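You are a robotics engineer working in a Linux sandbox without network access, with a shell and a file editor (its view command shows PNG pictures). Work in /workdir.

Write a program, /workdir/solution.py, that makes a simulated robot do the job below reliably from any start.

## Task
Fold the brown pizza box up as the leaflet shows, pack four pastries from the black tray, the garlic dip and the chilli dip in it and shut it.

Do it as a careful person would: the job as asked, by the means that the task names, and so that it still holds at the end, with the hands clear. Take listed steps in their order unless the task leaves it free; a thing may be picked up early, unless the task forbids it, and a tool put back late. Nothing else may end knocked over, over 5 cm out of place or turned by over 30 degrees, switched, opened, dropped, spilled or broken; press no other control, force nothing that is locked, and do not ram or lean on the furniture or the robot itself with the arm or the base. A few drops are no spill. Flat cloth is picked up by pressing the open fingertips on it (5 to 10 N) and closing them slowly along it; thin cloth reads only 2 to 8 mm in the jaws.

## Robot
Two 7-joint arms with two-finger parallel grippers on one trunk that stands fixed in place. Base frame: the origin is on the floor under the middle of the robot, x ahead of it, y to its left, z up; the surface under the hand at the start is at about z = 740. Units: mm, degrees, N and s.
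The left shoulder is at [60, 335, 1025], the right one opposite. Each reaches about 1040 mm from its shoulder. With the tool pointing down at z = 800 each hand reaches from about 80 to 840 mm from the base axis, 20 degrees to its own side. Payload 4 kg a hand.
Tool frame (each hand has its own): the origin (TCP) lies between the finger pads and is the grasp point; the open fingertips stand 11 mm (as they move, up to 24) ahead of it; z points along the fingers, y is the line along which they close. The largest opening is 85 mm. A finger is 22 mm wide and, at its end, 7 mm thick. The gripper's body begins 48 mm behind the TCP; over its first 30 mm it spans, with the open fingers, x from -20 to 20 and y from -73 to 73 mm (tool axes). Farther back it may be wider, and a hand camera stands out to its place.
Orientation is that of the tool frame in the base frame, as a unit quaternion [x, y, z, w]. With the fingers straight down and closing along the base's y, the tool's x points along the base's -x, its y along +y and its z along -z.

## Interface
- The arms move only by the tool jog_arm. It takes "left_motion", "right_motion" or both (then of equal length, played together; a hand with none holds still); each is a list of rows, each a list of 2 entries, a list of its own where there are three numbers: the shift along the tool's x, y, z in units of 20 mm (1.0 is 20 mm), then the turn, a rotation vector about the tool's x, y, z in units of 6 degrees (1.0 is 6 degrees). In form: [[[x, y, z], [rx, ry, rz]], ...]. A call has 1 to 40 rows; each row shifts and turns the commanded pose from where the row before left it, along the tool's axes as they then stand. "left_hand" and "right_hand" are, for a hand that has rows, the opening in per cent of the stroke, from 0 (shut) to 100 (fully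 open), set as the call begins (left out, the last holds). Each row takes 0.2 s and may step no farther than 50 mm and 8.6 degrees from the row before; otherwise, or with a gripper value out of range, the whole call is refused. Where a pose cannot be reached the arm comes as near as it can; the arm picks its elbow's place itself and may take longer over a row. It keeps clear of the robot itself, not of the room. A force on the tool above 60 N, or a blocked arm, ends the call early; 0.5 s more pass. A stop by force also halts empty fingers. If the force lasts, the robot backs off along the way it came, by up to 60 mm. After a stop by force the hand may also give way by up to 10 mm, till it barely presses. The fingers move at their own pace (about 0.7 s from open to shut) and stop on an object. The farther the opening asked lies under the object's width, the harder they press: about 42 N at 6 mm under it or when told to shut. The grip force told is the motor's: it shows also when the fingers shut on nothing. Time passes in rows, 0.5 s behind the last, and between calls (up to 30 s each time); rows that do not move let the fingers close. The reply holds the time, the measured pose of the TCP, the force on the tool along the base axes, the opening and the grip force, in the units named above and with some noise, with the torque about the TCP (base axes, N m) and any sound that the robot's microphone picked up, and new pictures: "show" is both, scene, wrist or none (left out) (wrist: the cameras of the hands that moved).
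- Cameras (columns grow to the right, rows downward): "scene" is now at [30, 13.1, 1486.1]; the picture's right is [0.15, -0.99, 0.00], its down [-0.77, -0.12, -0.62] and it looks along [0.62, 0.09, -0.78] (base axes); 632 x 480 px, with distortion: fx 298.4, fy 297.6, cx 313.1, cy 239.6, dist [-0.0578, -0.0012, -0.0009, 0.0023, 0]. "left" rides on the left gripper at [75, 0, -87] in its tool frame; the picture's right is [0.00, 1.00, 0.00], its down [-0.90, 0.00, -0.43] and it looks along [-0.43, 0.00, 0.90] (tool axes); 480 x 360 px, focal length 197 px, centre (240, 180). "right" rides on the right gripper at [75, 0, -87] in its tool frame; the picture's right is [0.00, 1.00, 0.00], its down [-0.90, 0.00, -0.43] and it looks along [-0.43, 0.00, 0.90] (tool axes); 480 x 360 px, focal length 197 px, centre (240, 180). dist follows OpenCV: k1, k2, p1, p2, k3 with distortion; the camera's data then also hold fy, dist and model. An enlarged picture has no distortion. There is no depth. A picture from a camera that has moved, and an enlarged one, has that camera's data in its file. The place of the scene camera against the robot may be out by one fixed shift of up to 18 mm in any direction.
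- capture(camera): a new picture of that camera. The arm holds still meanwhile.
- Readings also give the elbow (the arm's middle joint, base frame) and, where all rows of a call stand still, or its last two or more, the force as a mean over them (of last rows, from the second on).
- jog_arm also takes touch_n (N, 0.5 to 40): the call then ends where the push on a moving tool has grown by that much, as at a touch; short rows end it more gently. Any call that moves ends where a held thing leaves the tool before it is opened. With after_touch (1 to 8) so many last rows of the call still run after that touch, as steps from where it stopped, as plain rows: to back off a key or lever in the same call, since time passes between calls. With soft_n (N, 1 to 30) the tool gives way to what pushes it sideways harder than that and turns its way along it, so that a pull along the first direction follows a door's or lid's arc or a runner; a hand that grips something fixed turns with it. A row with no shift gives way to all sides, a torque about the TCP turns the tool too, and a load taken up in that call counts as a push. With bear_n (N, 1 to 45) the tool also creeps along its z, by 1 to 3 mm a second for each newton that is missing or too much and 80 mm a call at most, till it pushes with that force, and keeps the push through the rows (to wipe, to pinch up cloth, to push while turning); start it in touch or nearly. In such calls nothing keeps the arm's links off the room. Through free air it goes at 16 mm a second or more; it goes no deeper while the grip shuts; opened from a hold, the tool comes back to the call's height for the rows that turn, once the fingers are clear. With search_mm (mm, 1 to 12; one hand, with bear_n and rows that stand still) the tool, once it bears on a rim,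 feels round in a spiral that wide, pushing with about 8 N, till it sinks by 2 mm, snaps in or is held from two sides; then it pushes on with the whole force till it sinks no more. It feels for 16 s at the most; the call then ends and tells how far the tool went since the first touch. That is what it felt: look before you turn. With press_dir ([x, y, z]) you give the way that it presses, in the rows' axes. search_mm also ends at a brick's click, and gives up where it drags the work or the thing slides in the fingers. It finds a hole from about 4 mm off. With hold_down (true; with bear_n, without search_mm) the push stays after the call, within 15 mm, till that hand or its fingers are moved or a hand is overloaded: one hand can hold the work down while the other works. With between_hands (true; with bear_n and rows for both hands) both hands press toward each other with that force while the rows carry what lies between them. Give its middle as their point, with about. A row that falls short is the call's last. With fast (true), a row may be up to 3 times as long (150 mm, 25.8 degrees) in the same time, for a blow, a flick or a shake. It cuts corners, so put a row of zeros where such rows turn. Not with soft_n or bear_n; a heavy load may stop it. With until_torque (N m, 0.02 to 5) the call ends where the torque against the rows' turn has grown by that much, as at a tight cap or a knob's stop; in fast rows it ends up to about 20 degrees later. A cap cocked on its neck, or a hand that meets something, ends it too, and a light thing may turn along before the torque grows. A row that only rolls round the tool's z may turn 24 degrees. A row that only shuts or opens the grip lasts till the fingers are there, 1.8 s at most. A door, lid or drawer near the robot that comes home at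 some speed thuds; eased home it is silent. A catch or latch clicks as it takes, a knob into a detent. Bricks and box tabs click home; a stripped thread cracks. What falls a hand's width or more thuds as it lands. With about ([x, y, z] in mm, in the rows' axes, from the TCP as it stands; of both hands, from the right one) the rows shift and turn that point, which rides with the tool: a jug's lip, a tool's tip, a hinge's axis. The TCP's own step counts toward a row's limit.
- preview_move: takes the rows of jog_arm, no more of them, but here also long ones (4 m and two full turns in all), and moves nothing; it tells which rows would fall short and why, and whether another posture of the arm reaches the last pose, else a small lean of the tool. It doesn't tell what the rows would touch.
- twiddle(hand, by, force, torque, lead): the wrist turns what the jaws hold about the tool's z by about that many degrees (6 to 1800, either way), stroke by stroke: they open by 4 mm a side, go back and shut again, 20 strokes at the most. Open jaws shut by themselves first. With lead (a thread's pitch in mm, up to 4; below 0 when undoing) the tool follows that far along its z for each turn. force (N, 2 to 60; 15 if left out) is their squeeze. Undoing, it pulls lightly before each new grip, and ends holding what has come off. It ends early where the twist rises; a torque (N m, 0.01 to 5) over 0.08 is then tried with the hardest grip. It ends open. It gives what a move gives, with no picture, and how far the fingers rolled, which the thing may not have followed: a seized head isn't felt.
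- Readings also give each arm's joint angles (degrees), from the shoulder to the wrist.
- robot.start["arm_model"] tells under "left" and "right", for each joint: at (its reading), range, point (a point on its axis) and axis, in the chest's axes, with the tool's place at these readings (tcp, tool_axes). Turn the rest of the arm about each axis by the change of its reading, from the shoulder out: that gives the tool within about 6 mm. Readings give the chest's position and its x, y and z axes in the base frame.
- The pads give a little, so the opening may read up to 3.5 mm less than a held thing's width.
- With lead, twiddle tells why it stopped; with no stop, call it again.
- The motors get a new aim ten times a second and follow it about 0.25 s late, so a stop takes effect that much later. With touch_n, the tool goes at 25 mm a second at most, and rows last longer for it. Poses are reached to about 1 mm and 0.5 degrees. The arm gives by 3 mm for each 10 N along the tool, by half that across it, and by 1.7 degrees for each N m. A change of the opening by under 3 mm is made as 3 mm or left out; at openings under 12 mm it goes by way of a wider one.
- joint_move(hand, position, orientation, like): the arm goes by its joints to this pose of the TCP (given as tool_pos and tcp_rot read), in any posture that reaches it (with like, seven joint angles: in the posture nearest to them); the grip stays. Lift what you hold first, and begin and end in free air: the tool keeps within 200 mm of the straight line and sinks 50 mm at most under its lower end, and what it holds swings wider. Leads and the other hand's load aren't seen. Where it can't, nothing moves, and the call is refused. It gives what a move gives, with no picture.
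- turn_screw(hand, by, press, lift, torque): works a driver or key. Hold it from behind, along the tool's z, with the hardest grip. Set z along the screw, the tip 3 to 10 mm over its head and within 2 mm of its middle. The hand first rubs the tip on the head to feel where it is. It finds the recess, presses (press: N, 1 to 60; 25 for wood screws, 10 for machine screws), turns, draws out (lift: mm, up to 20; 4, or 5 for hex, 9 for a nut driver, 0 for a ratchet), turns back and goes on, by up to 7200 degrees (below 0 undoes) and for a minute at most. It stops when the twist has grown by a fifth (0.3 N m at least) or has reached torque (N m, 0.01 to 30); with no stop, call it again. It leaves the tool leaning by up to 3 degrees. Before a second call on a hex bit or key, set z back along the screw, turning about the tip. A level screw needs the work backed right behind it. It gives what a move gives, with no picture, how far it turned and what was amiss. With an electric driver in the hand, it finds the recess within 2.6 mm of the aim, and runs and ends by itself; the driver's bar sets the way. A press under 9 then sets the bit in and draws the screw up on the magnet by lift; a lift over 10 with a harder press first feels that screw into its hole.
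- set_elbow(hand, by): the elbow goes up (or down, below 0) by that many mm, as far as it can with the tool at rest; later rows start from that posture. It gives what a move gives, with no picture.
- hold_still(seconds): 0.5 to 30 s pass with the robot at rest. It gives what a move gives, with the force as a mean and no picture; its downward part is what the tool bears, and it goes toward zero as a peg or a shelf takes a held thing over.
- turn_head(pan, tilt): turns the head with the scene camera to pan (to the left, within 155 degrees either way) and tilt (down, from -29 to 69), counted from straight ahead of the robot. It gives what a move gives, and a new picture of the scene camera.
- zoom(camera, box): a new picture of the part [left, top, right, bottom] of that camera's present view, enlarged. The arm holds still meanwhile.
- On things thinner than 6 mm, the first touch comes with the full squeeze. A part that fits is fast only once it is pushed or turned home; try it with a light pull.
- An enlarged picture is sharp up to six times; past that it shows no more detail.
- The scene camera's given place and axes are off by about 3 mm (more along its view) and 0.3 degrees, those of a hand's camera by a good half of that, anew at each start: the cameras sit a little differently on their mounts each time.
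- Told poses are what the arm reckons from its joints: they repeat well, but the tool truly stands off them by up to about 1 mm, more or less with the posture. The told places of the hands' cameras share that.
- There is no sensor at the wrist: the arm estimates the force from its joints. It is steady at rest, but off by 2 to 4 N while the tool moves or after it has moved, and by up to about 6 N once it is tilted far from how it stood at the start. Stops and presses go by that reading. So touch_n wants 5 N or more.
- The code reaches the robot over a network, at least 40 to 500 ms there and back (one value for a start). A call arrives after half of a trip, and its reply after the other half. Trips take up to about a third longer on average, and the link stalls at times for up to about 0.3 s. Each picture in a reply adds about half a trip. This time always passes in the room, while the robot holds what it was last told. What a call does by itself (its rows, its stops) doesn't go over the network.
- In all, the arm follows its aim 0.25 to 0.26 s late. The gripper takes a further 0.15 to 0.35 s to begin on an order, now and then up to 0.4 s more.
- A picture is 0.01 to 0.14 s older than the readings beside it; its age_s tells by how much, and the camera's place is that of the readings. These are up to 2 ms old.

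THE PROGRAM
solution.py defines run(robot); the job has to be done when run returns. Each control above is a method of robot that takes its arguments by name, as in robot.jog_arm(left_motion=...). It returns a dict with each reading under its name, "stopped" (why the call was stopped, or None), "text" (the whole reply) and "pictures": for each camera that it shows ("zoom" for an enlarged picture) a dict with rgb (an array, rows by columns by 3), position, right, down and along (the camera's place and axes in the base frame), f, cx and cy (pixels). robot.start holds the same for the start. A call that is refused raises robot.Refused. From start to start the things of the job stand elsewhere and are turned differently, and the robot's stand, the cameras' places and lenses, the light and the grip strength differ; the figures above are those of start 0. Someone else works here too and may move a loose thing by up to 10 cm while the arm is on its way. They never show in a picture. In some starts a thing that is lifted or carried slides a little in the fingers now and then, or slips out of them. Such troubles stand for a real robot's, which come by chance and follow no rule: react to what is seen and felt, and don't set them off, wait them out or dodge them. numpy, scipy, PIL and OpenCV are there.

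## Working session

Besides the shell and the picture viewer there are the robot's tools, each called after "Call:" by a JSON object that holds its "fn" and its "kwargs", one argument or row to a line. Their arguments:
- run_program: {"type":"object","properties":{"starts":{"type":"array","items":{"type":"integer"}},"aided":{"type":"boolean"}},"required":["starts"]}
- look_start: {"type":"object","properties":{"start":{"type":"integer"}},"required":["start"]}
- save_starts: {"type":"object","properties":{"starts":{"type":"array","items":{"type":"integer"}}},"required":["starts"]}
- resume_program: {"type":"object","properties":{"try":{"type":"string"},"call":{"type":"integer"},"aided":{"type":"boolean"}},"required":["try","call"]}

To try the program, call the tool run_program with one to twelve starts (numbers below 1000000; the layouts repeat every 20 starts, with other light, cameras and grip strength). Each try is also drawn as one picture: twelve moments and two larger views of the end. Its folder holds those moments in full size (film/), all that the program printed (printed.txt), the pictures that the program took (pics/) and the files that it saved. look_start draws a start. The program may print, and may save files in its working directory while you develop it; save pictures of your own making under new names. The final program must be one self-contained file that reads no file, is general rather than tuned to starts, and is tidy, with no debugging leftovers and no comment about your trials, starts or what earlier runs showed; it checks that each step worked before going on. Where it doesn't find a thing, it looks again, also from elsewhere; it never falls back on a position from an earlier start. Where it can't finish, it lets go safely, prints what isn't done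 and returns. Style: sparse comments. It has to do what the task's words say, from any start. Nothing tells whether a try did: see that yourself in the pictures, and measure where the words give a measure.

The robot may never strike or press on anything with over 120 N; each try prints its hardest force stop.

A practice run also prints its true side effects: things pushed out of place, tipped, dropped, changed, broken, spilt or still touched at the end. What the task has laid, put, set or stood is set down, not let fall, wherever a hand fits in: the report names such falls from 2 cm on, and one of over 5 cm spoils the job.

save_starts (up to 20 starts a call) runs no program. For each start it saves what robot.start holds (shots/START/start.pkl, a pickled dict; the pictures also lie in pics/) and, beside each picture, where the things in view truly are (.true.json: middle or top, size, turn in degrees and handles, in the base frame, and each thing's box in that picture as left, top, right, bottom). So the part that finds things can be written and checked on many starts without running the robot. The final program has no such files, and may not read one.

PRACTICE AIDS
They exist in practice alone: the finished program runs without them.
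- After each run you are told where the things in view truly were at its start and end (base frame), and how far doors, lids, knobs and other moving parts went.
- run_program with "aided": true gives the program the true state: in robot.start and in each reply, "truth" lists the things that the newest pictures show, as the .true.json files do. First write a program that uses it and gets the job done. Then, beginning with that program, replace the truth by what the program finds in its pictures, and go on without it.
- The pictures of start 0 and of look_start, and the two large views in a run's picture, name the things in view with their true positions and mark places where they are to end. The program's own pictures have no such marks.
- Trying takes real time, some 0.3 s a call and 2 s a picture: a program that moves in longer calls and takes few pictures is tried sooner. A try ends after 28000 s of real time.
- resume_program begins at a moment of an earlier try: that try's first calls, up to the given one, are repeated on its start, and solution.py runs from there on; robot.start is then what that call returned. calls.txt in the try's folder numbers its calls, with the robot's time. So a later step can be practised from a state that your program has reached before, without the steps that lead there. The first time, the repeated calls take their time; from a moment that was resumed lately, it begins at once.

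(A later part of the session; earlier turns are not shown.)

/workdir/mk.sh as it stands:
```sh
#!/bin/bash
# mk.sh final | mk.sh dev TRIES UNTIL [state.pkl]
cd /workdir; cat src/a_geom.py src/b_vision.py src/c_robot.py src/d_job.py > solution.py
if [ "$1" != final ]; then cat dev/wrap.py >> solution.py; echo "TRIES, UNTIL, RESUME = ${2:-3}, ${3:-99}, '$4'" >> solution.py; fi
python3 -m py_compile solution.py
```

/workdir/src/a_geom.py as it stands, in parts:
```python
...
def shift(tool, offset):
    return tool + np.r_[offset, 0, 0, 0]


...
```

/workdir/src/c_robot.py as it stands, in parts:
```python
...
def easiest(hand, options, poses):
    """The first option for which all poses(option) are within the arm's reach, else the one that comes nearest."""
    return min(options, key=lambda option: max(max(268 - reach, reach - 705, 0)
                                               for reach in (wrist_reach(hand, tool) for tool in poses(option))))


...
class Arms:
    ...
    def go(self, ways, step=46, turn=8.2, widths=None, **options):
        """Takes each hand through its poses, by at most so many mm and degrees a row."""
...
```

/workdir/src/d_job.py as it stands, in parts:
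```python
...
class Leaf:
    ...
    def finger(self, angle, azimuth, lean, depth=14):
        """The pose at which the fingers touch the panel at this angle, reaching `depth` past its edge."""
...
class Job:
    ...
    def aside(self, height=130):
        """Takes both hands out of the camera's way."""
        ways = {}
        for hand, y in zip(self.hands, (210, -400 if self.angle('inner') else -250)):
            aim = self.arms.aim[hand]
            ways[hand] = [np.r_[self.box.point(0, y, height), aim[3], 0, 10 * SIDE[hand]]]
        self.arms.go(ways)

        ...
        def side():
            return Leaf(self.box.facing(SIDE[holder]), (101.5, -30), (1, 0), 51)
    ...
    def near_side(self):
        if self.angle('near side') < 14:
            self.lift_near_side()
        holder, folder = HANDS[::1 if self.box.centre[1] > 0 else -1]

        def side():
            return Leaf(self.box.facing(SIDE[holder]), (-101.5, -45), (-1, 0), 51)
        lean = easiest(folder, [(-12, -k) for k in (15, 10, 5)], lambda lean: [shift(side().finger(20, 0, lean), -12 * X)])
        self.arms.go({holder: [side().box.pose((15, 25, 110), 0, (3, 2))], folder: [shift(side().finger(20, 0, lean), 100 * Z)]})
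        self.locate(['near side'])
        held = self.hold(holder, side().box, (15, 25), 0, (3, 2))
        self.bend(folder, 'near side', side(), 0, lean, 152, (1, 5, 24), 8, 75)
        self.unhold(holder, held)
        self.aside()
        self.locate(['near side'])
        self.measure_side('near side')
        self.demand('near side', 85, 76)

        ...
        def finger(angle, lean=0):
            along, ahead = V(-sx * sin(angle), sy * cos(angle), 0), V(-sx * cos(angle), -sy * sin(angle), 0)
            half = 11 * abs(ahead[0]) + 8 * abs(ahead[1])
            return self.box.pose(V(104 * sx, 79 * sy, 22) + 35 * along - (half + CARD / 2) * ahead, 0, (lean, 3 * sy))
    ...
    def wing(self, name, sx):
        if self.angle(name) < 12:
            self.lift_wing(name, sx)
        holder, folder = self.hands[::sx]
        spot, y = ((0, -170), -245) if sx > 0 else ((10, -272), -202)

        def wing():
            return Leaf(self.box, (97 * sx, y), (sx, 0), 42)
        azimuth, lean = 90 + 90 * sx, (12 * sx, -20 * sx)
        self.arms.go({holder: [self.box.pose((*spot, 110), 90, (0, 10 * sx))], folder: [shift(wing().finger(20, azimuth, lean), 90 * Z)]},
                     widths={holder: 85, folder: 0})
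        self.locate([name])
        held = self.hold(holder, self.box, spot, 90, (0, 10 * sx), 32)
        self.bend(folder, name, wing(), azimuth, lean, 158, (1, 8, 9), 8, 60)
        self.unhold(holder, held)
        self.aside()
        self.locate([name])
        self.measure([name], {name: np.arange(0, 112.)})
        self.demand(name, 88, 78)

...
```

```bash
cd /workdir && python3 - <<'E'
p='src/d_job.py'; s=open(p).read()
s=s.replace("""        lean = easiest(folder, [(-12, -k) for k in (15, 10, 5)], lambda lean: [shift(side().finger(20, 0, lean), -12 * X)])
        self.arms.go(""","""        lean = easiest(folder, [(-12, -k) for k in (15, 10, 5)], lambda lean: [shift(side().finger(20, 0, lean), -12 * X)])
        self.aside()
        self.arms.go(""")
s=s.replace("""        azimuth, lean = 90 + 90 * sx, (12 * sx, -20 * sx)
""","""        azimuth = 90 + 90 * sx
        lean = easiest(folder, [(k * sx, -20 * sx) for k in (12, 9, 6, 3)], lambda lean: [shift(wing().finger(20, azimuth, lean), 12 * sx * X)])
""")
open(p,'w').write(s)
E
python3 dev/dry.py 2>&1 | tail -40; ./mk.sh dev 2
```

```text
0 edge 349.0 59[389. 121.] 69[501. 121.] 68 46 12 53 55 34[501. 121.] 34 21 18 18 21 23 21 39 total 591
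1 edge 249.0 59[289. -43.] 69[437. -35.] 68 46 12 53 55 34[437. -35.] 34 21 18 18 18 23 21 39 total 588
2 edge 299.0 57[338. -27.] 69[481. -19.] 68 46 12 53 55 34[481. -19.] 34 18 18 18 18 24 21 39 total 584
3 edge 301.0 57[340.  93.] 69[477.  93.] 68 46 12 53 55 34[477.  93.] 34 18 18 18 18 26 21 39 total 587
4 edge 250.0 57[289.  90.] 69[402.  90.] 68 46 12 55 55 34[432. 134.] 34 18 21 23 23 23 23 39 total 600
5 edge 350.0 58[389. 106.] 69[502. 106.] 68 46 12 53 55 34[502. 106.] 34 18 18 18 18 26 21 39 total 587
6 edge 351.0 58[390.  15.] 69[503.  15.] 68 46 12 53 55 34[503.  15.] 34 18 18 18 18 26 21 39 total 587
7 edge 351.0 59[391. 150.] 69[503. 146.] 68 46 12 53 55 34[503. 146.] 34 18 21 18 18 23 23 39 total 590
8 edge 299.0 58[338.  86.] 69[487.  94.] 68 46 12 53 55 34[487.  94.] 34 18 18 18 18 23 21 39 total 585
9 edge 201.0 57[268. 114.] 69[389. 130.] 68 46 12 53 55 34[389. 130.] 34 18 18 18 18 24 23 39 total 587
10 edge 301.0 58[340.  45.] 69[483.  45.] 68 46 12 53 55 34[483.  45.] 34 18 21 18 18 23 23 39 total 590
11 edge 394.0 58[433. -33.] 68[546. -33.] 68 46 12 53 55 34[546. -33.] 34 18 21 18 18 23 21 39 total 587
12 edge 350.0 57[389.  86.] 69[502.  86.] 68 46 12 54 55 34[502. 118.] 34 18 18 18 18 23 23 39 total 588
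13 edge 301.0 57[340. -55.] 69[477. -55.] 68 46 12 53 55 34[477. -55.] 34 18 18 18 18 26 21 39 total 586
14 edge 299.0 59[339. -49.] 69[481. -49.] 68 46 12 53 55 34[481. -49.] 34 18 18 18 18 23 23 39 total 588
15 edge 350.0 58[389. -27.] 68[502. -19.] 68 46 12 53 55 34[502. -19.] 34 18 18 18 18 24 23 39 total 586
16 edge 400.0 58[439.  49.] 69[552.  49.] 68 46 12 53 55 34[552.  49.] 34 18 18 18 18 23 23 39 total 587
17 edge 350.0 57[389. -62.] 68[502. -62.] 68 46 12 53 55 34[502. -62.] 34 18 21 18 21 23 21 39 total 588
18 edge 251.0 59[291. -78.] 69[439. -78.] 68 46 12 53 55 34[439. -78.] 34 22 23 23 25 25 18 41 total 607
19 edge 350.0 58[390.   7.] 68[502.  -1.] 68 46 12 54 55 34[502.  19.] 34 18 18 18 18 26 21 39 total 588
goods front_wall:889 n 1 [(4, 1)]
goods front_wall:895 n 1 [(4, 1)]
robot far_side:770 n 1 [(9, 1)]
robot far_side:772 n 1 [(9, 1)]
robot far_side:775 n 1 [(9, 1)]
robot far_side:777 n 1 [(9, 1)]
robot near_side:829>bend:720 n 1 [(9, -2)]
robot near_side:829>bend:721>push_over:709 n 1 [(9, 4)]
room far_side:760>slide_to_edge:743>above:683 n 3 [(14, -22), (0, -15), (7, -5)]
```

Call:
{"fn": "run_program", "kwargs": {
  "starts": [11,9,18,4],
  "aided": true
}}

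```text
start 11: the program ran to its end; ended at 680 s after 309 calls; force stops 0; side effects: none; picture: runs/033_start11/film.png
truly, at the start (base frame, mm): brown pizza box middle [572.0, -33.0, 741.0], turned -180.0 degrees; pastry middle [529.0, 268.0, 755.0], turned -83.0 degrees; brown pizza box inside top [572.0, -35.0, 743.0], turned -180.0 degrees; pastry middle [729.0, 308.0, 755.0], turned -74.0 degrees; pastry middle [595.0, 281.0, 755.0], turned -80.0 degrees; pastry middle [662.0, 295.0, 755.0], turned -77.0 degrees; garlic dip middle [500.0, -458.0, 756.0], turned 68.0 degrees; chilli dip middle [584.0, -491.0, 756.0], turned 68.0 degrees; brown pizza box inner wall middle [571.0, 132.0, 741.0], turned to -0.0 degrees (shut 90.0, open 0.0); brown pizza box wall top middle [571.0, 103.0, 741.0], turned to -0.0 degrees (shut 90.0, open 0.0); black tray middle [629.0, 288.0, 745.0], turned -78.0 degrees; brown pizza box right front ear middle [444.0, 74.0, 741.0], turned to -0.0 degrees (shut 90.0, open 0.0); brown pizza box front wall middle [571.0, 74.0, 741.0], turned to -0.0 degrees (shut 90.0, open 0.0); brown pizza box right back ear middle [446.0, -141.0, 741.0], turned to 0.0 degrees (shut 90.0, open 0.0); brown pizza box right lid wing middle [457.0, -246.0, 741.0], turned to 0.0 degrees (shut 90.0, open 0.0); brown pizza box left front ear middle [698.0, 75.0, 741.0], turned to -0.0 degrees (shut 90.0, open 0.0)
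truly, at the end (base frame, mm): brown pizza box middle [554.0, -16.0, 741.0], turned -180.0 degrees; pastry middle [497.0, -47.0, 754.0], turned -1.0 degrees; brown pizza box inside top [554.0, -18.0, 743.0], turned -180.0 degrees; pastry middle [602.0, 13.0, 754.0], turned -90.0 degrees; pastry middle [553.0, 14.0, 754.0], turned -90.0 degrees; pastry middle [502.0, 12.0, 754.0], turned -91.0 degrees; garlic dip middle [500.0, -458.0, 756.0], turned 68.0 degrees; chilli dip middle [584.0, -491.0, 756.0], turned 68.0 degrees; white tray middle [542.0, -474.0, 745.0], turned 68.0 degrees; black tray middle [629.0, 288.0, 745.0], turned -78.0 degrees; brown pizza box lid flap middle [554.0, -230.0, 911.0], turned to 57.3 degrees (shut 90.0, open 0.0); brown pizza box lid middle [554.0, -186.0, 833.0], turned to 8.2 degrees (shut 90.0, open 0.0); brown pizza box right lid wing middle [458.0, -174.0, 848.0], turned to 93.5 degrees (shut 90.0, open 0.0); brown pizza box left lid wing middle [649.0, -173.0, 848.0], turned to 97.6 degrees (shut 90.0, open 0.0); brown pizza box wall top middle [553.0, 63.0, 793.0], turned to 85.4 degrees (shut 90.0, open 0.0); brown pizza box front wall middle [553.0, 66.0, 767.0], turned to 89.5 degrees (shut 90.0, open 0.0)
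truly, parts that move: brown pizza box inner wall turns from 90 (shut) to 0 (open) degrees: -0 at the start, -0.1 to 108.8 on the way, 93.8 at the end; brown pizza box wall top turns from 90 (shut) to 0 (open) degrees: -0 at the start, -0.2 to 96.8 on the way, 85.4 at the end; brown pizza box right front ear turns from 90 (shut) to 0 (open) degrees: -0 at the start, -62.8 to 126.3 on the way, 89.6 at the end; brown pizza box front wall turns from 90 (shut) to 0 (open) degrees: -0 at the start, -1.8 to 90.5 on the way, 89.5 at the end; brown pizza box right back ear turns from 90 (shut) to 0 (open) degrees: 0 at the start, -62.8 to 147.8 on the way, 86.6 at the end; brown pizza box right lid wing turns from 90 (shut) to 0 (open) degrees: 0 at the start, 0 to 158.1 on the way, 93.5 at the end; brown pizza box left front ear turns from 90 (shut) to 0 (open) degrees: -0 at the start, -59.3 to 133.4 on the way, 89.6 at the end; brown pizza box right side turns from 90 (shut) to 0 (open) degrees: 0 at the start, 0 to 156 on the way, 90.2 at the end
TROUBLE #100 the far front ear stands at 54 degrees ['ears:869', 'demand:677']
TROUBLE #287 the pastry is not where it was seen ['<lambda>:1178', 'pack:1112', 'take:1079']
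TROUBLE #303 the garlic dip is not where it was seen ['<lambda>:1178', 'pack:1112', 'take:1079']
TROUBLE #307 the garlic dip is not where it was seen ['<lambda>:1178', 'pack:1112', 'take:1079']
FAILED pack a garlic dip the garlic dip is not where it was seen

start 9: the program ran to its end; ended at 161 s after 66 calls; force stops 0; side effects: none; picture: runs/033_start9/film.png
truly, at the start (base frame, mm): brown pizza box middle [380.0, 114.0, 741.0], turned -178.0 degrees; pastry middle [503.0, 427.0, 755.0], turned -88.0 degrees; brown pizza box inside top [380.0, 112.0, 743.0], turned -178.0 degrees; pastry middle [299.0, 433.0, 755.0], turned -97.0 degrees; pastry middle [367.0, 431.0, 755.0], turned -94.0 degrees; pastry middle [435.0, 429.0, 755.0], turned -91.0 degrees; garlic dip middle [491.0, -279.0, 756.0], turned -47.0 degrees; chilli dip middle [426.0, -341.0, 756.0], turned -47.0 degrees; brown pizza box back wall middle [384.0, 6.0, 741.0], turned to -0.0 degrees (shut 90.0, open 0.0); brown pizza box lid middle [388.0, -96.0, 741.0], turned to 0.0 degrees (shut 90.0, open 0.0); brown pizza box right back ear middle [257.0, 2.0, 741.0], turned to 0.0 degrees (shut 90.0, open 0.0); brown pizza box right lid wing middle [271.0, -103.0, 741.0], turned to 0.0 degrees (shut 90.0, open 0.0); brown pizza box left back ear middle [511.0, 11.0, 741.0], turned to 0.0 degrees (shut 90.0, open 0.0); brown pizza box left lid wing middle [504.0, -95.0, 741.0], turned to 0.0 degrees (shut 90.0, open 0.0); brown pizza box lid flap middle [391.0, -193.0, 741.0], turned to 0.0 degrees (shut 90.0, open 0.0); black tray middle [401.0, 430.0, 745.0], turned -92.0 degrees
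truly, at the end (base frame, mm): brown pizza box middle [265.0, 113.0, 742.0], turned -179.0 degrees; pastry middle [503.0, 427.0, 755.0], turned -88.0 degrees; brown pizza box inside top [265.0, 112.0, 743.0], turned -179.0 degrees; pastry middle [299.0, 433.0, 755.0], turned -97.0 degrees; pastry middle [367.0, 431.0, 755.0], turned -94.0 degrees; pastry middle [435.0, 429.0, 755.0], turned -91.0 degrees; garlic dip middle [491.0, -279.0, 756.0], turned -47.0 degrees; chilli dip middle [426.0, -341.0, 756.0], turned -47.0 degrees; brown pizza box inner wall middle [262.0, 278.0, 742.0], turned to -0.0 degrees (shut 90.0, open 0.0); brown pizza box wall top middle [263.0, 250.0, 742.0], turned to -0.0 degrees (shut 90.0, open 0.0); brown pizza box lid flap middle [270.0, -193.0, 741.0], turned to 0.0 degrees (shut 90.0, open 0.0); brown pizza box lid middle [269.0, -96.0, 741.0], turned to 0.0 degrees (shut 90.0, open 0.0); brown pizza box front wall middle [263.0, 221.0, 742.0], turned to 0.1 degrees (shut 90.0, open 0.0); brown pizza box right lid wing middle [152.0, -101.0, 742.0], turned to 0.0 degrees (shut 90.0, open 0.0); brown pizza box left lid wing middle [385.0, -97.0, 742.0], turned to 0.0 degrees (shut 90.0, open 0.0); brown pizza box back wall middle [267.0, 6.0, 742.0], turned to -0.0 degrees (shut 90.0, open 0.0)
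truly, parts that move: brown pizza box back wall turns from 90 (shut) to 0 (open) degrees: -0 at the start, -0 to -0 on the way, -0 at the end; brown pizza box lid turns from 90 (shut) to 0 (open) degrees: 0 at the start, 0 to 0 on the way, 0 at the end; brown pizza box right back ear turns from 90 (shut) to 0 (open) degrees: 0 at the start, 0 to 0 on the way, 0 at the end; brown pizza box right lid wing turns from 90 (shut) to 0 (open) degrees: 0 at the start, 0 to 0 on the way, 0 at the end; brown pizza box left back ear turns from 90 (shut) to 0 (open) degrees: 0 at the start, 0 to 0 on the way, 0 at the end; brown pizza box left lid wing turns from 90 (shut) to 0 (open) degrees: 0 at the start, 0 to 0 on the way, 0 at the end; brown pizza box lid flap turns from 90 (shut) to 0 (open) degrees: 0 at the start, 0 to 0 on the way, 0 at the end; brown pizza box right side turns from 90 (shut) to 0 (open) degrees: 0 at the start, 0 to 0.1 on the way, 0.1 at the end
TROUBLE #39 the far side stands at 2 degrees ['far_side:790', 'demand:677']
TROUBLE #62 the far side stands at 2 degrees ['far_side:790', 'demand:677']
FAILED fold the far side the far side stands at 2 degrees

start 18: the program ran to its end; ended at 168 s after 70 calls; force stops 0; side effects: none; picture: runs/033_start18/film.png
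truly, at the start (base frame, mm): brown pizza box middle [454.0, -78.0, 741.0], turned -5.0 degrees; pastry middle [417.0, 380.0, 755.0], turned 108.0 degrees; brown pizza box inside top [454.0, -76.0, 743.0], turned -5.0 degrees; pastry middle [615.0, 429.0, 755.0], turned 99.0 degrees; pastry middle [549.0, 413.0, 755.0], turned 102.0 degrees; pastry middle [483.0, 396.0, 755.0], turned 105.0 degrees; garlic dip middle [447.0, -390.0, 756.0], turned 115.0 degrees; chilli dip middle [529.0, -352.0, 756.0], turned 115.0 degrees; brown pizza box front wall middle [444.0, -185.0, 741.0], turned to -0.0 degrees (shut 90.0, open 0.0); brown pizza box wall top middle [441.0, -213.0, 741.0], turned to -0.0 degrees (shut 90.0, open 0.0); brown pizza box back wall middle [464.0, 29.0, 741.0], turned to -0.0 degrees (shut 90.0, open 0.0); brown pizza box left side middle [327.0, -66.0, 741.0], turned to 0.0 degrees (shut 90.0, open 0.0); brown pizza box right side middle [580.0, -89.0, 741.0], turned to 0.0 degrees (shut 90.0, open 0.0); brown pizza box inner wall middle [439.0, -242.0, 741.0], turned to -0.0 degrees (shut 90.0, open 0.0); brown pizza box lid flap middle [482.0, 228.0, 741.0], turned to 0.0 degrees (shut 90.0, open 0.0); brown pizza box left front ear middle [317.0, -173.0, 741.0], turned to -0.0 degrees (shut 90.0, open 0.0)
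truly, at the end (base frame, mm): brown pizza box middle [275.0, -80.0, 742.0], turned -3.0 degrees; pastry middle [417.0, 380.0, 755.0], turned 108.0 degrees; brown pizza box inside top [275.0, -78.0, 743.0], turned -3.0 degrees; pastry middle [615.0, 429.0, 755.0], turned 99.0 degrees; pastry middle [549.0, 413.0, 755.0], turned 102.0 degrees; pastry middle [483.0, 396.0, 755.0], turned 105.0 degrees; garlic dip middle [447.0, -390.0, 756.0], turned 115.0 degrees; chilli dip middle [529.0, -352.0, 756.0], turned 115.0 degrees; brown pizza box lid middle [285.0, 129.0, 741.0], turned to 0.0 degrees (shut 90.0, open 0.0); brown pizza box inner wall middle [268.0, -244.0, 742.0], turned to 0.0 degrees (shut 90.0, open 0.0); brown pizza box lid flap middle [289.0, 227.0, 742.0], turned to 0.1 degrees (shut 90.0, open 0.0); brown pizza box wall top middle [269.0, -216.0, 742.0], turned to 0.0 degrees (shut 90.0, open 0.0); brown pizza box front wall middle [271.0, -187.0, 742.0], turned to 0.0 degrees (shut 90.0, open 0.0); brown pizza box left lid wing middle [168.0, 138.0, 742.0], turned to 1.4 degrees (shut 90.0, open 0.0); brown pizza box right lid wing middle [401.0, 127.0, 742.0], turned to 0.0 degrees (shut 90.0, open 0.0); brown pizza box back wall middle [280.0, 27.0, 742.0], turned to -0.0 degrees (shut 90.0, open 0.0)
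truly, parts that move: brown pizza box front wall turns from 90 (shut) to 0 (open) degrees: -0 at the start, -0 to -0 on the way, 0 at the end; brown pizza box wall top turns from 90 (shut) to 0 (open) degrees: -0 at the start, -0 to -0 on the way, 0 at the end; brown pizza box back wall turns from 90 (shut) to 0 (open) degrees: -0 at the start, -0 to 4.1 on the way, -0 at the end; brown pizza box left side turns from 90 (shut) to 0 (open) degrees: 0 at the start, 0 to 15.3 on the way, 2.7 at the end; brown pizza box right side turns from 90 (shut) to 0 (open) degrees: 0 at the start, -0.1 to 1 on the way, 0.8 at the end; brown pizza box inner wall turns from 90 (shut) to 0 (open) degrees: -0 at the start, -0 to -0 on the way, 0 at the end; brown pizza box lid flap turns from 90 (shut) to 0 (open) degrees: 0 at the start, 0 to 0.1 on the way, 0.1 at the end; brown pizza box left front ear turns from 90 (shut) to 0 (open) degrees: -0 at the start, -0 to 2.3 on the way, 1.2 at the end
TROUBLE #38 the far side stands at 0 degrees ['far_side:790', 'demand:677']
TROUBLE #66 the far side stands at 0 degrees ['far_side:790', 'demand:677']
FAILED fold the far side the far side stands at 0 degrees

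start 4: the program ran to its end; ended at 168 s after 71 calls; force stops 0; side effects: none; picture: runs/033_start4/film.png
truly, at the start (base frame, mm): brown pizza box middle [380.0, 108.0, 741.0], turned 177.0 degrees; pastry middle [428.0, 487.0, 755.0], turned 165.0 degrees; brown pizza box inside top [380.0, 106.0, 743.0], turned 177.0 degrees; pastry middle [443.0, 554.0, 755.0], turned 162.0 degrees; pastry middle [413.0, 421.0, 755.0], turned 168.0 degrees; pastry middle [398.0, 355.0, 755.0], turned 171.0 degrees; garlic dip middle [468.0, -324.0, 756.0], turned -17.0 degrees; chilli dip middle [442.0, -410.0, 756.0], turned -17.0 degrees; black tray middle [421.0, 454.0, 745.0], turned 167.0 degrees; brown pizza box back wall middle [375.0, 0.0, 741.0], turned to -0.0 degrees (shut 90.0, open 0.0); brown pizza box lid middle [370.0, -102.0, 741.0], turned to 0.0 degrees (shut 90.0, open 0.0); brown pizza box left back ear middle [502.0, -5.0, 741.0], turned to 0.0 degrees (shut 90.0, open 0.0); brown pizza box right back ear middle [248.0, 7.0, 741.0], turned to 0.0 degrees (shut 90.0, open 0.0); brown pizza box left lid wing middle [486.0, -110.0, 741.0], turned to 0.0 degrees (shut 90.0, open 0.0); brown pizza box right lid wing middle [253.0, -99.0, 741.0], turned to 0.0 degrees (shut 90.0, open 0.0); brown pizza box left side middle [507.0, 102.0, 741.0], turned to 0.0 degrees (shut 90.0, open 0.0)
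truly, at the end (base frame, mm): brown pizza box middle [274.0, 102.0, 742.0], turned -179.0 degrees; pastry middle [428.0, 487.0, 755.0], turned 165.0 degrees; brown pizza box inside top [274.0, 101.0, 743.0], turned -179.0 degrees; pastry middle [443.0, 554.0, 755.0], turned 162.0 degrees; pastry middle [413.0, 421.0, 755.0], turned 168.0 degrees; pastry middle [398.0, 355.0, 755.0], turned 171.0 degrees; chilli dip middle [442.0, -410.0, 756.0], turned -17.0 degrees; brown pizza box lid flap middle [281.0, -204.0, 742.0], turned to 0.1 degrees (shut 90.0, open 0.0); brown pizza box lid middle [279.0, -107.0, 741.0], turned to 0.0 degrees (shut 90.0, open 0.0); brown pizza box inner wall middle [269.0, 267.0, 742.0], turned to -0.0 degrees (shut 90.0, open 0.0); brown pizza box wall top middle [270.0, 238.0, 742.0], turned to -0.0 degrees (shut 90.0, open 0.0); brown pizza box front wall middle [271.0, 210.0, 742.0], turned to 0.0 degrees (shut 90.0, open 0.0); brown pizza box left lid wing middle [395.0, -107.0, 742.0], turned to 0.0 degrees (shut 90.0, open 0.0); brown pizza box right lid wing middle [162.0, -113.0, 742.0], turned to 1.4 degrees (shut 90.0, open 0.0); brown pizza box back wall middle [276.0, -5.0, 742.0], turned to -0.0 degrees (shut 90.0, open 0.0); brown pizza box right front ear middle [144.0, 207.0, 744.0], turned to 1.2 degrees (shut 90.0, open 0.0)
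truly, parts that move: brown pizza box back wall turns from 90 (shut) to 0 (open) degrees: -0 at the start, -0 to 4.3 on the way, -0 at the end; brown pizza box lid turns from 90 (shut) to 0 (open) degrees: 0 at the start, -0.3 to 0 on the way, 0 at the end; brown pizza box left back ear turns from 90 (shut) to 0 (open) degrees: 0 at the start, -0.1 to 0 on the way, -0.1 at the end; brown pizza box right back ear turns from 90 (shut) to 0 (open) degrees: 0 at the start, 0 to 1 on the way, 0.9 at the end; brown pizza box left lid wing turns from 90 (shut) to 0 (open) degrees: 0 at the start, 0 to 0 on the way, 0 at the end; brown pizza box right lid wing turns from 90 (shut) to 0 (open) degrees: 0 at the start, 0 to 1.4 on the way, 1.4 at the end; brown pizza box left side turns from 90 (shut) to 0 (open) degrees: 0 at the start, 0 to 1.1 on the way, 1.1 at the end; brown pizza box inner wall turns from 90 (shut) to 0 (open) degrees: -0 at the start, -0 to -0 on the way, -0 at the end
TROUBLE #39 the far side stands at 2 degrees ['far_side:790', 'demand:677']
TROUBLE #67 the far side stands at 0 degrees ['far_side:790', 'demand:677']
FAILED fold the far side the far side stands at 0 degrees
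```

```bash
cd /workdir; sed -n 1,48p runs/033_start9/log.txt | cut -c1-260; echo; sed -n 8,46p runs/033_start18/log.txt | cut -c1-260
```

```text
=== 0 find the blank from call 0
#1 t=9 joint_move survey:614>park:601 
#2 t=15 joint_move survey:614>park:601 
#3 t=16 turn_head survey:615 
#4 t=16 zoom survey:617>scene:597 
#5 t=16 zoom survey:623>scene:597 
#6 t=16 zoom survey:624>scene:597 
#7 t=29 jog_arm survey:626 l p=[ 394.1  166.8 1050.     0.     0.     0. ] lag=[-0.8 -1.3 -1.4] F=[-0.4  1.8  0.3] w=85.3 g=0.0 r p=[ 394.1  -93.2 1050.   180.     0.     0. ] lag=[ 0.4  0.2 -0.5] F=[-0.4 -2.6 -0.5] w=85.3 g=0.1 
#8 t=29 zoom survey:630 
#9 t=29 zoom survey:630 
#10 t=35 jog_arm survey:626 l p=[ 394.1  166.8 1050.  -180.     0.     0. ] lag=[-0.1 -0.9 -0.5] F=[ 2.2  0.3 -0.2] w=85.3 g=0.2 r p=[ 394.1  -93.2 1050.     0.     0.     0. ] lag=[-0.3 -0.2 -1.3] F=[-1.7 -1.7  0. ] w=85.3 g=0.0 
#11 t=35 zoom survey:630 
#12 t=35 zoom survey:630 
   EST  clicks 0 edge 198.0
=== 1 fold the far side from call 12
#13 t=39 jog_arm far_side:760>slide_to_edge:740 l p=[ 410.1  444.3  910.  -180.     0.     0. ] lag=[ 0.2 -2.3 -0.2] F=[ 1.5 -2.3 -0.5] w=85.3 g=0.1 r p=[406.8  65.2 833.1   2.    0.    0. ] lag=[ 0.1 -0.5 -0.7] F=[-0.3 -0.8 -1.5] w=85.3 g=0.1 
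#14 t=41 jog_arm far_side:760>slide_to_edge:743>above:682 r p=[406.8  65.2 778.1   2.    0.    0. ] lag=[ 0.3  0.3 -0.4] F=[ 0.2 -1.3 -0.4] w=85.3 g=0.1 
#15 t=41 zoom far_side:760>slide_to_edge:743>above:683>locate:1225>locate:652>scene:597 
   LOC [380.1 114.6],2.0 moved=0 score=0.85 err=[0.1 0.6],0.0 tilt=0 
#16 t=44 jog_arm far_side:760>slide_to_edge:751 r p=[405.5  63.9 747.5   2.    0.    0. ] lag=[1.8 1.8 6.1] F=[-2.1 -2.4 12.1] w=85.5 g=1.4 
#17 t=48 jog_arm far_side:760>slide_to_edge:752 r p=[275.5  62.9 748.   -0.2   0.    0. ] lag=[3.5 1.3 3.2] F=[ 4.  -0.4  5.9] w=87.1 g=2.8 
#18 t=49 jog_arm far_side:760>slide_to_edge:753 r p=[278.2  64.5 778.1  -0.2   0.    0. ] lag=[  0.3  -0.2 -12.9] F=[-0.3 -1.7 -1.6] w=85.3 g=0.2 >> stopped in row 4 (right hand): the held thing left the tool; the commanded pose is now the measured one
#19 t=51 jog_arm far_side:760>slide_to_edge:753 r p=[278.2  64.5 778.1  -0.2   0.    0. ] lag=[ 0.4  0.  -0.1] F=[-0.1 -1.5 -1.7] w=85.3 g=0.1 
#20 t=52 jog_arm far_side:760>slide_to_edge:743>above:682 r p=[303.5  64.7 778.1   0.2   0.    0. ] lag=[-0.2 -0.4  0.2] F=[-0.1  0.3 -0.6] w=85.3 g=0.2 
#21 t=52 zoom far_side:760>slide_to_edge:743>above:683>locate:1225>locate:652>scene:597 
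   LOC [263.6 113.8],1.1 moved=17 score=0.88 err=[-1.4  0.8],0.1 tilt=0 
#22 t=53 jog_arm far_side:760>slide_to_edge:743>above:682 r p=[289.5  64.3 778.1   1.1   0.    0. ] lag=[ 0.7 -0.3  0.3] F=[ 0.5 -0.6  0. ] w=85.3 g=0.1 
#23 t=53 zoom far_side:760>slide_to_edge:743>above:683>locate:1225>locate:652>scene:597 
   LOC [263.8 111.6],1.1 moved=2 score=0.91 err=[-1.2 -1.4],0.1 tilt=0 
#24 t=56 jog_arm far_side:760>slide_to_edge:749 r p=[289.5  64.3 838.1   1.1   0.    0. ] lag=[ 0.2 -0.4  0.2] F=[ 0.8 -1.8 -1.2] w=85.3 g=0.0 
#25 t=59 jog_arm far_side:770 l p=[ 442.4  150.3  860.6 -178.9   25.7   14.5] lag=[-1.1 -1.2 -0.9] F=[ 0.1 -0.4 -0.7] w=0.0 g=21.7 r p=[149.1  84.  774.4   1.1  15.2 -11.7] lag=[-0.3 -0.  -0. ] F=[-1.2  0.1  0.4] w=0.0 g=30.8 
#26 t=61 jog_arm far_side:772 r p=[149.1  84.  757.4   1.1  15.2 -11.7] lag=[-0.4  0.3 13. ] F=[-0.5 -0.5  0.4] w=0.0 g=30.2 
#27 t=62 jog_arm far_side:773 l p=[ 442.4  150.3  770.6 -178.9   25.7   14.5] lag=[-1.1 -1.2 -1.2] F=[ 0.4 -1.5  0.2] w=0.0 g=22.4 
#28 t=64 jog_arm far_side:774 l p=[ 420.4  150.3  770.6 -178.9   25.7   14.5] lag=[-1.3 -1.  -0.7] F=[-1.  -1.5 -0.6] w=0.0 g=21.7 
#29 t=66 jog_arm far_side:775 r p=[149.1  84.  776.4   1.1  15.2 -11.7] lag=[-0.1  0.6 13. ] F=[-0.7 -1.8 -1.1] w=0.0 g=30.6 
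#30 t=67 jog_arm far_side:777 r p=[149.1  84.  846.4   1.1  15.2 -11.7] lag=[-0.1  0.7 13.6] F=[ 0.7 -0.3 -1.1] w=0.0 g=30.5 
#31 t=73 jog_arm far_side:778 r p=[297.7 112.2 787.1 181.1  -6.   -0.1] lag=[-0.2  0.5 13.2] F=[-0.6 -2.5  1.6] w=84.8 g=0.1 
#32 t=76 jog_arm far_side:779 l p=[ 417.7  149.7  772.2 -178.9   25.7   14.5] lag=[-0.3 -1.9 -1.5] F=[ 1.2 -2.1 -0.2] w=0.0 g=21.9 r p=[296.1 106.5 735.5 181.1  -6.   -0.1] lag=[ 0.3  1.4 19. ] F=[-0.6 -3.2  8.6] w=85.5 g=2.2 
#33 t=76 zoom far_side:781>locate:1225>locate:652>scene:597 
   LOC [263.6 113.6],1.0 moved=2 score=0.82 err=[-1.4  0.6],0.0 tilt=0 
#34 t=81 jog_arm far_side:782>push_over:709 l p=[ 335.7  152.   772.2 -179.    25.7   14.5] lag=[-0.6 -1.4 -0.6] F=[ 1.9 -0.6 -0.1] w=0.0 g=22.3 
#35 t=90 hold_still far_side:782>push_over:712 
#36 t=92 jog_arm far_side:782>push_over:714 l p=[ 396.3  151.6  875.1 -179.    25.7   14.5] lag=[-1.  -1.1 -0.8] F=[ 0.  -0.9  0.6] w=0.0 g=22.0 
#37 t=95 jog_arm far_side:786>unhold:696 r p=[297.7 112.2 853.1 181.1  -6.   -0.1] lag=[ 0.5  0.2 12.9] F=[-0.3 -1.3  1.5] w=84.8 g=0.0 
#38 t=98 jog_arm far_side:787>aside:609 l p=[ 259.8  323.5  870.  -179.     0.    10. ] lag=[-0.2 -0.8 -0.6] F=[-1.  -1.7  0.6] w=0.0 g=22.1 r p=[ 268.  -136.4  870.   181.1    0.   -10. ] lag=[ 0.7  0.4 14.3] F=[ 1.  -0.1  0. ] w=84.8 g=0.1 
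#39 t=98 zoom far_side:788>locate:1225>locate:652>scene:597 
   LOC [263.6 113.8],1.0 moved=0 score=0.91 err=[-1.4  0.8],0.0 tilt=0 
TROUBLE the far side stands at 2 degrees ['far_side:790', 'demand:677']

#7 t=29 jog_arm survey:626 l p=[ 466.8  128.9 1050.  -180.     0.     0. ] lag=[-0.3 -0.1 -1.2] F=[ 0.1 -0.7 -1.4] w=85.2 g=0.0 r p=[ 466.8 -131.1 1050.     0.     0.     0. ] lag=[-1.2  0.6 -1.3] F=[ 0.5 -1.3  1.5] w=85.2 g=0.0 
#8 t=29 zoom survey:630 
#9 t=29 zoom survey:630 
#10 t=35 jog_arm survey:626 l p=[ 466.8  128.9 1050.     0.     0.     0. ] lag=[ 0.2  0.  -0.9] F=[ 0.6  0.7 -2.5] w=85.2 g=0.1 r p=[ 466.8 -131.1 1050.   180.     0.     0. ] lag=[-0.5  0.7 -0.3] F=[1.5 1.9 0.9] w=85.2 g=0.0 
#11 t=35 zoom survey:630 
#12 t=35 zoom survey:630 
   EST  clicks 0 edge 249.0
=== 1 fold the far side from call 12
#13 t=39 jog_arm far_side:760>slide_to_edge:740 l p=[482.3 -30.6 833.1  -5.2   0.    0. ] lag=[ 0.3 -0.3 -1.5] F=[ 0.7  0.3 -2. ] w=85.2 g=0.0 r p=[ 482.9 -408.2  910.   180.     0.     0. ] lag=[-0.2  0.4 -0.7] F=[0.4 1.2 1.2] w=85.2 g=0.1 
#14 t=40 jog_arm far_side:760>slide_to_edge:743>above:682 l p=[482.3 -30.6 778.1  -5.2   0.    0. ] lag=[ 0.2 -0.4 -1. ] F=[ 1.   0.1 -2.4] w=85.2 g=0.0 
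#15 t=40 zoom far_side:760>slide_to_edge:743>above:683>locate:1225>locate:652>scene:597 
   LOC [453.1 -78.4],-5.1 moved=1 score=0.79 err=[-0.9 -0.4],-0.1 tilt=0 
#16 t=44 jog_arm far_side:760>slide_to_edge:751 l p=[480.9 -29.4 747.1  -5.1   0.    0. ] lag=[ 1.7 -1.1  5.8] F=[-2.2  0.6  9.9] w=85.5 g=0.6 
#17 t=49 jog_arm far_side:760>slide_to_edge:752 l p=[288.8 -26.7 748.3   0.6   0.    0. ] lag=[ 4.  -1.4  3.3] F=[ 4.7 -1.7  5.9] w=87.5 g=1.8 
#18 t=51 jog_arm far_side:760>slide_to_edge:753 l p=[291.5 -28.1 778.1   0.6   0.    0. ] lag=[ 0.3  0.2 -0.6] F=[ 0.8 -1.3 -2.9] w=85.2 g=0.0 
#19 t=52 jog_arm far_side:760>slide_to_edge:743>above:682 l p=[329.1 -28.7 778.1  -0.5   0.    0. ] lag=[-0.1  1.  -1.7] F=[-0.2 -0.2 -1.8] w=85.2 g=0.1 
#20 t=52 zoom far_side:760>slide_to_edge:743>above:683>locate:1225>locate:652>scene:597 
   LOC [285.1 -79.9],-1.6 moved=21 score=0.95 err=[ 0.1 -0.9],0.4 tilt=0 
#21 t=54 jog_arm far_side:760>slide_to_edge:743>above:682 l p=[311.5 -30.6 778.1  -1.6   0.    0. ] lag=[ 0.2  1.2 -1. ] F=[ 2.1 -1.1 -3. ] w=85.2 g=0.1 
#22 t=54 zoom far_side:760>slide_to_edge:743>above:683>locate:1225>locate:652>scene:597 
   LOC [284.9 -79.7],-1.6 moved=1 score=1.06 err=[-0.1 -0.7],0.4 tilt=0 
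#23 t=56 jog_arm far_side:760>slide_to_edge:749 l p=[311.5 -30.6 838.1  -1.6   0.    0. ] lag=[-0.3  0.7 -0.6] F=[ 2.3  0.2 -1.8] w=85.2 g=0.1 
#24 t=59 jog_arm far_side:770 l p=[200.4 -52.  774.4  -1.6  15.3  11.6] lag=[ 0.   0.2 -0.7] F=[ 0.9 -0.9 -2. ] w=0.0 g=15.4 r p=[ 463.1 -119.8  860.6  178.4   25.6  -14.7] lag=[ 0.1  0.4 -0.6] F=[0.4 1.2 1.6] w=0.0 g=17.0 
#25 t=61 jog_arm far_side:772 l p=[200.4 -52.  757.4  -1.6  15.3  11.6] lag=[0.1 0.1 7.5] F=[-0.9  4.1 19.5] w=0.0 g=11.2 
#26 t=62 jog_arm far_side:773 r p=[ 463.1 -119.8  770.6  178.4   25.6  -14.7] lag=[-0.8  0.7 -0.8] F=[1.8 0.4 1.5] w=0.0 g=16.7 
#27 t=64 jog_arm far_side:774 r p=[ 441.1 -119.8  770.6  178.4   25.6  -14.7] lag=[11.2 -1.7  1.4] F=[18.9 -0.7  0.9] w=0.0 g=11.1 
#28 t=66 jog_arm far_side:775 l p=[200.4 -52.  776.4  -1.6  15.3  11.6] lag=[-0.1  0.6 -0.7] F=[ 1.3 -0.3 -2.2] w=0.0 g=15.3 
#29 t=67 jog_arm far_side:777 l p=[200.4 -52.  846.4  -1.6  15.3  11.6] lag=[ 0.1 -0.  -0.2] F=[ 1.  -0.5 -3.3] w=0.0 g=15.3 
#30 t=74 jog_arm far_side:778 l p=[ 318.7  -80.6  787.1 -181.6   -6.     0.2] lag=[ 0.2  0.5 -0.4] F=[ 0.   0.6 -0.7] w=85.2 g=0.1 
#31 t=77 jog_arm far_side:779 l p=[ 316.8  -75.2  736.1 -181.6   -6.     0.2] lag=[ 0.7 -1.3 17.7] F=[-1.   5.9 33.9] w=85.5 g=0.4 r p=[ 438.5 -119.1  772.3  178.4   25.6  -14.7] lag=[ 0.1  0.9 -1. ] F=[ 2.6 -1.2  1.3] w=0.0 g=16.6 
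#32 t=77 zoom far_side:781>locate:1225>locate:652>scene:597 
   LOC [271.9 -78.2],-3.1 moved=16 score=0.90 err=[ 0.9 -1.2],-0.1 tilt=0 Rs=2
#33 t=82 jog_arm far_side:782>push_over:709 r p=[ 342.7 -119.7  771.6  176.9   25.2  -15.4] lag=[ 0.6  1.8 -0.7] F=[2.9 1.6 2.4] w=0.0 g=16.2 
#34 t=91 hold_still far_side:782>push_over:712 
#35 t=94 jog_arm far_side:782>push_over:714 r p=[ 403.1 -120.9  875.1  176.9   25.2  -15.4] lag=[-0.4  0.9 -0.7] F=[1.4 1.6 0.5] w=0.0 g=16.8 
#36 t=95 jog_arm far_side:786>unhold:696 l p=[ 318.7  -80.6  853.1 -181.6   -6.     0.2] lag=[-0.3  0.2 -0.6] F=[-0.3 -0.3 -1.2] w=85.2 g=0.0 
#37 t=98 jog_arm far_side:787>aside:609 l p=[ 285.2  171.5  870.  -181.6    0.    10. ] lag=[-1.1  0.4 -0.2] F=[-0.5 -1.1 -3.2] w=85.2 g=0.0 r p=[ 260.6 -287.9  870.   176.9    0.   -10. ] lag=[-0.3  0.6 -1.1] F=[1.  1.1 1.2] w=0.0 g=17.2 
#38 t=98 zoom far_side:788>locate:1225>locate:652>scene:597 
   LOC [272.4 -80.7],-3.1 moved=3 score=0.96 err=[ 0.4 -2.7],-0.1 tilt=0 
```

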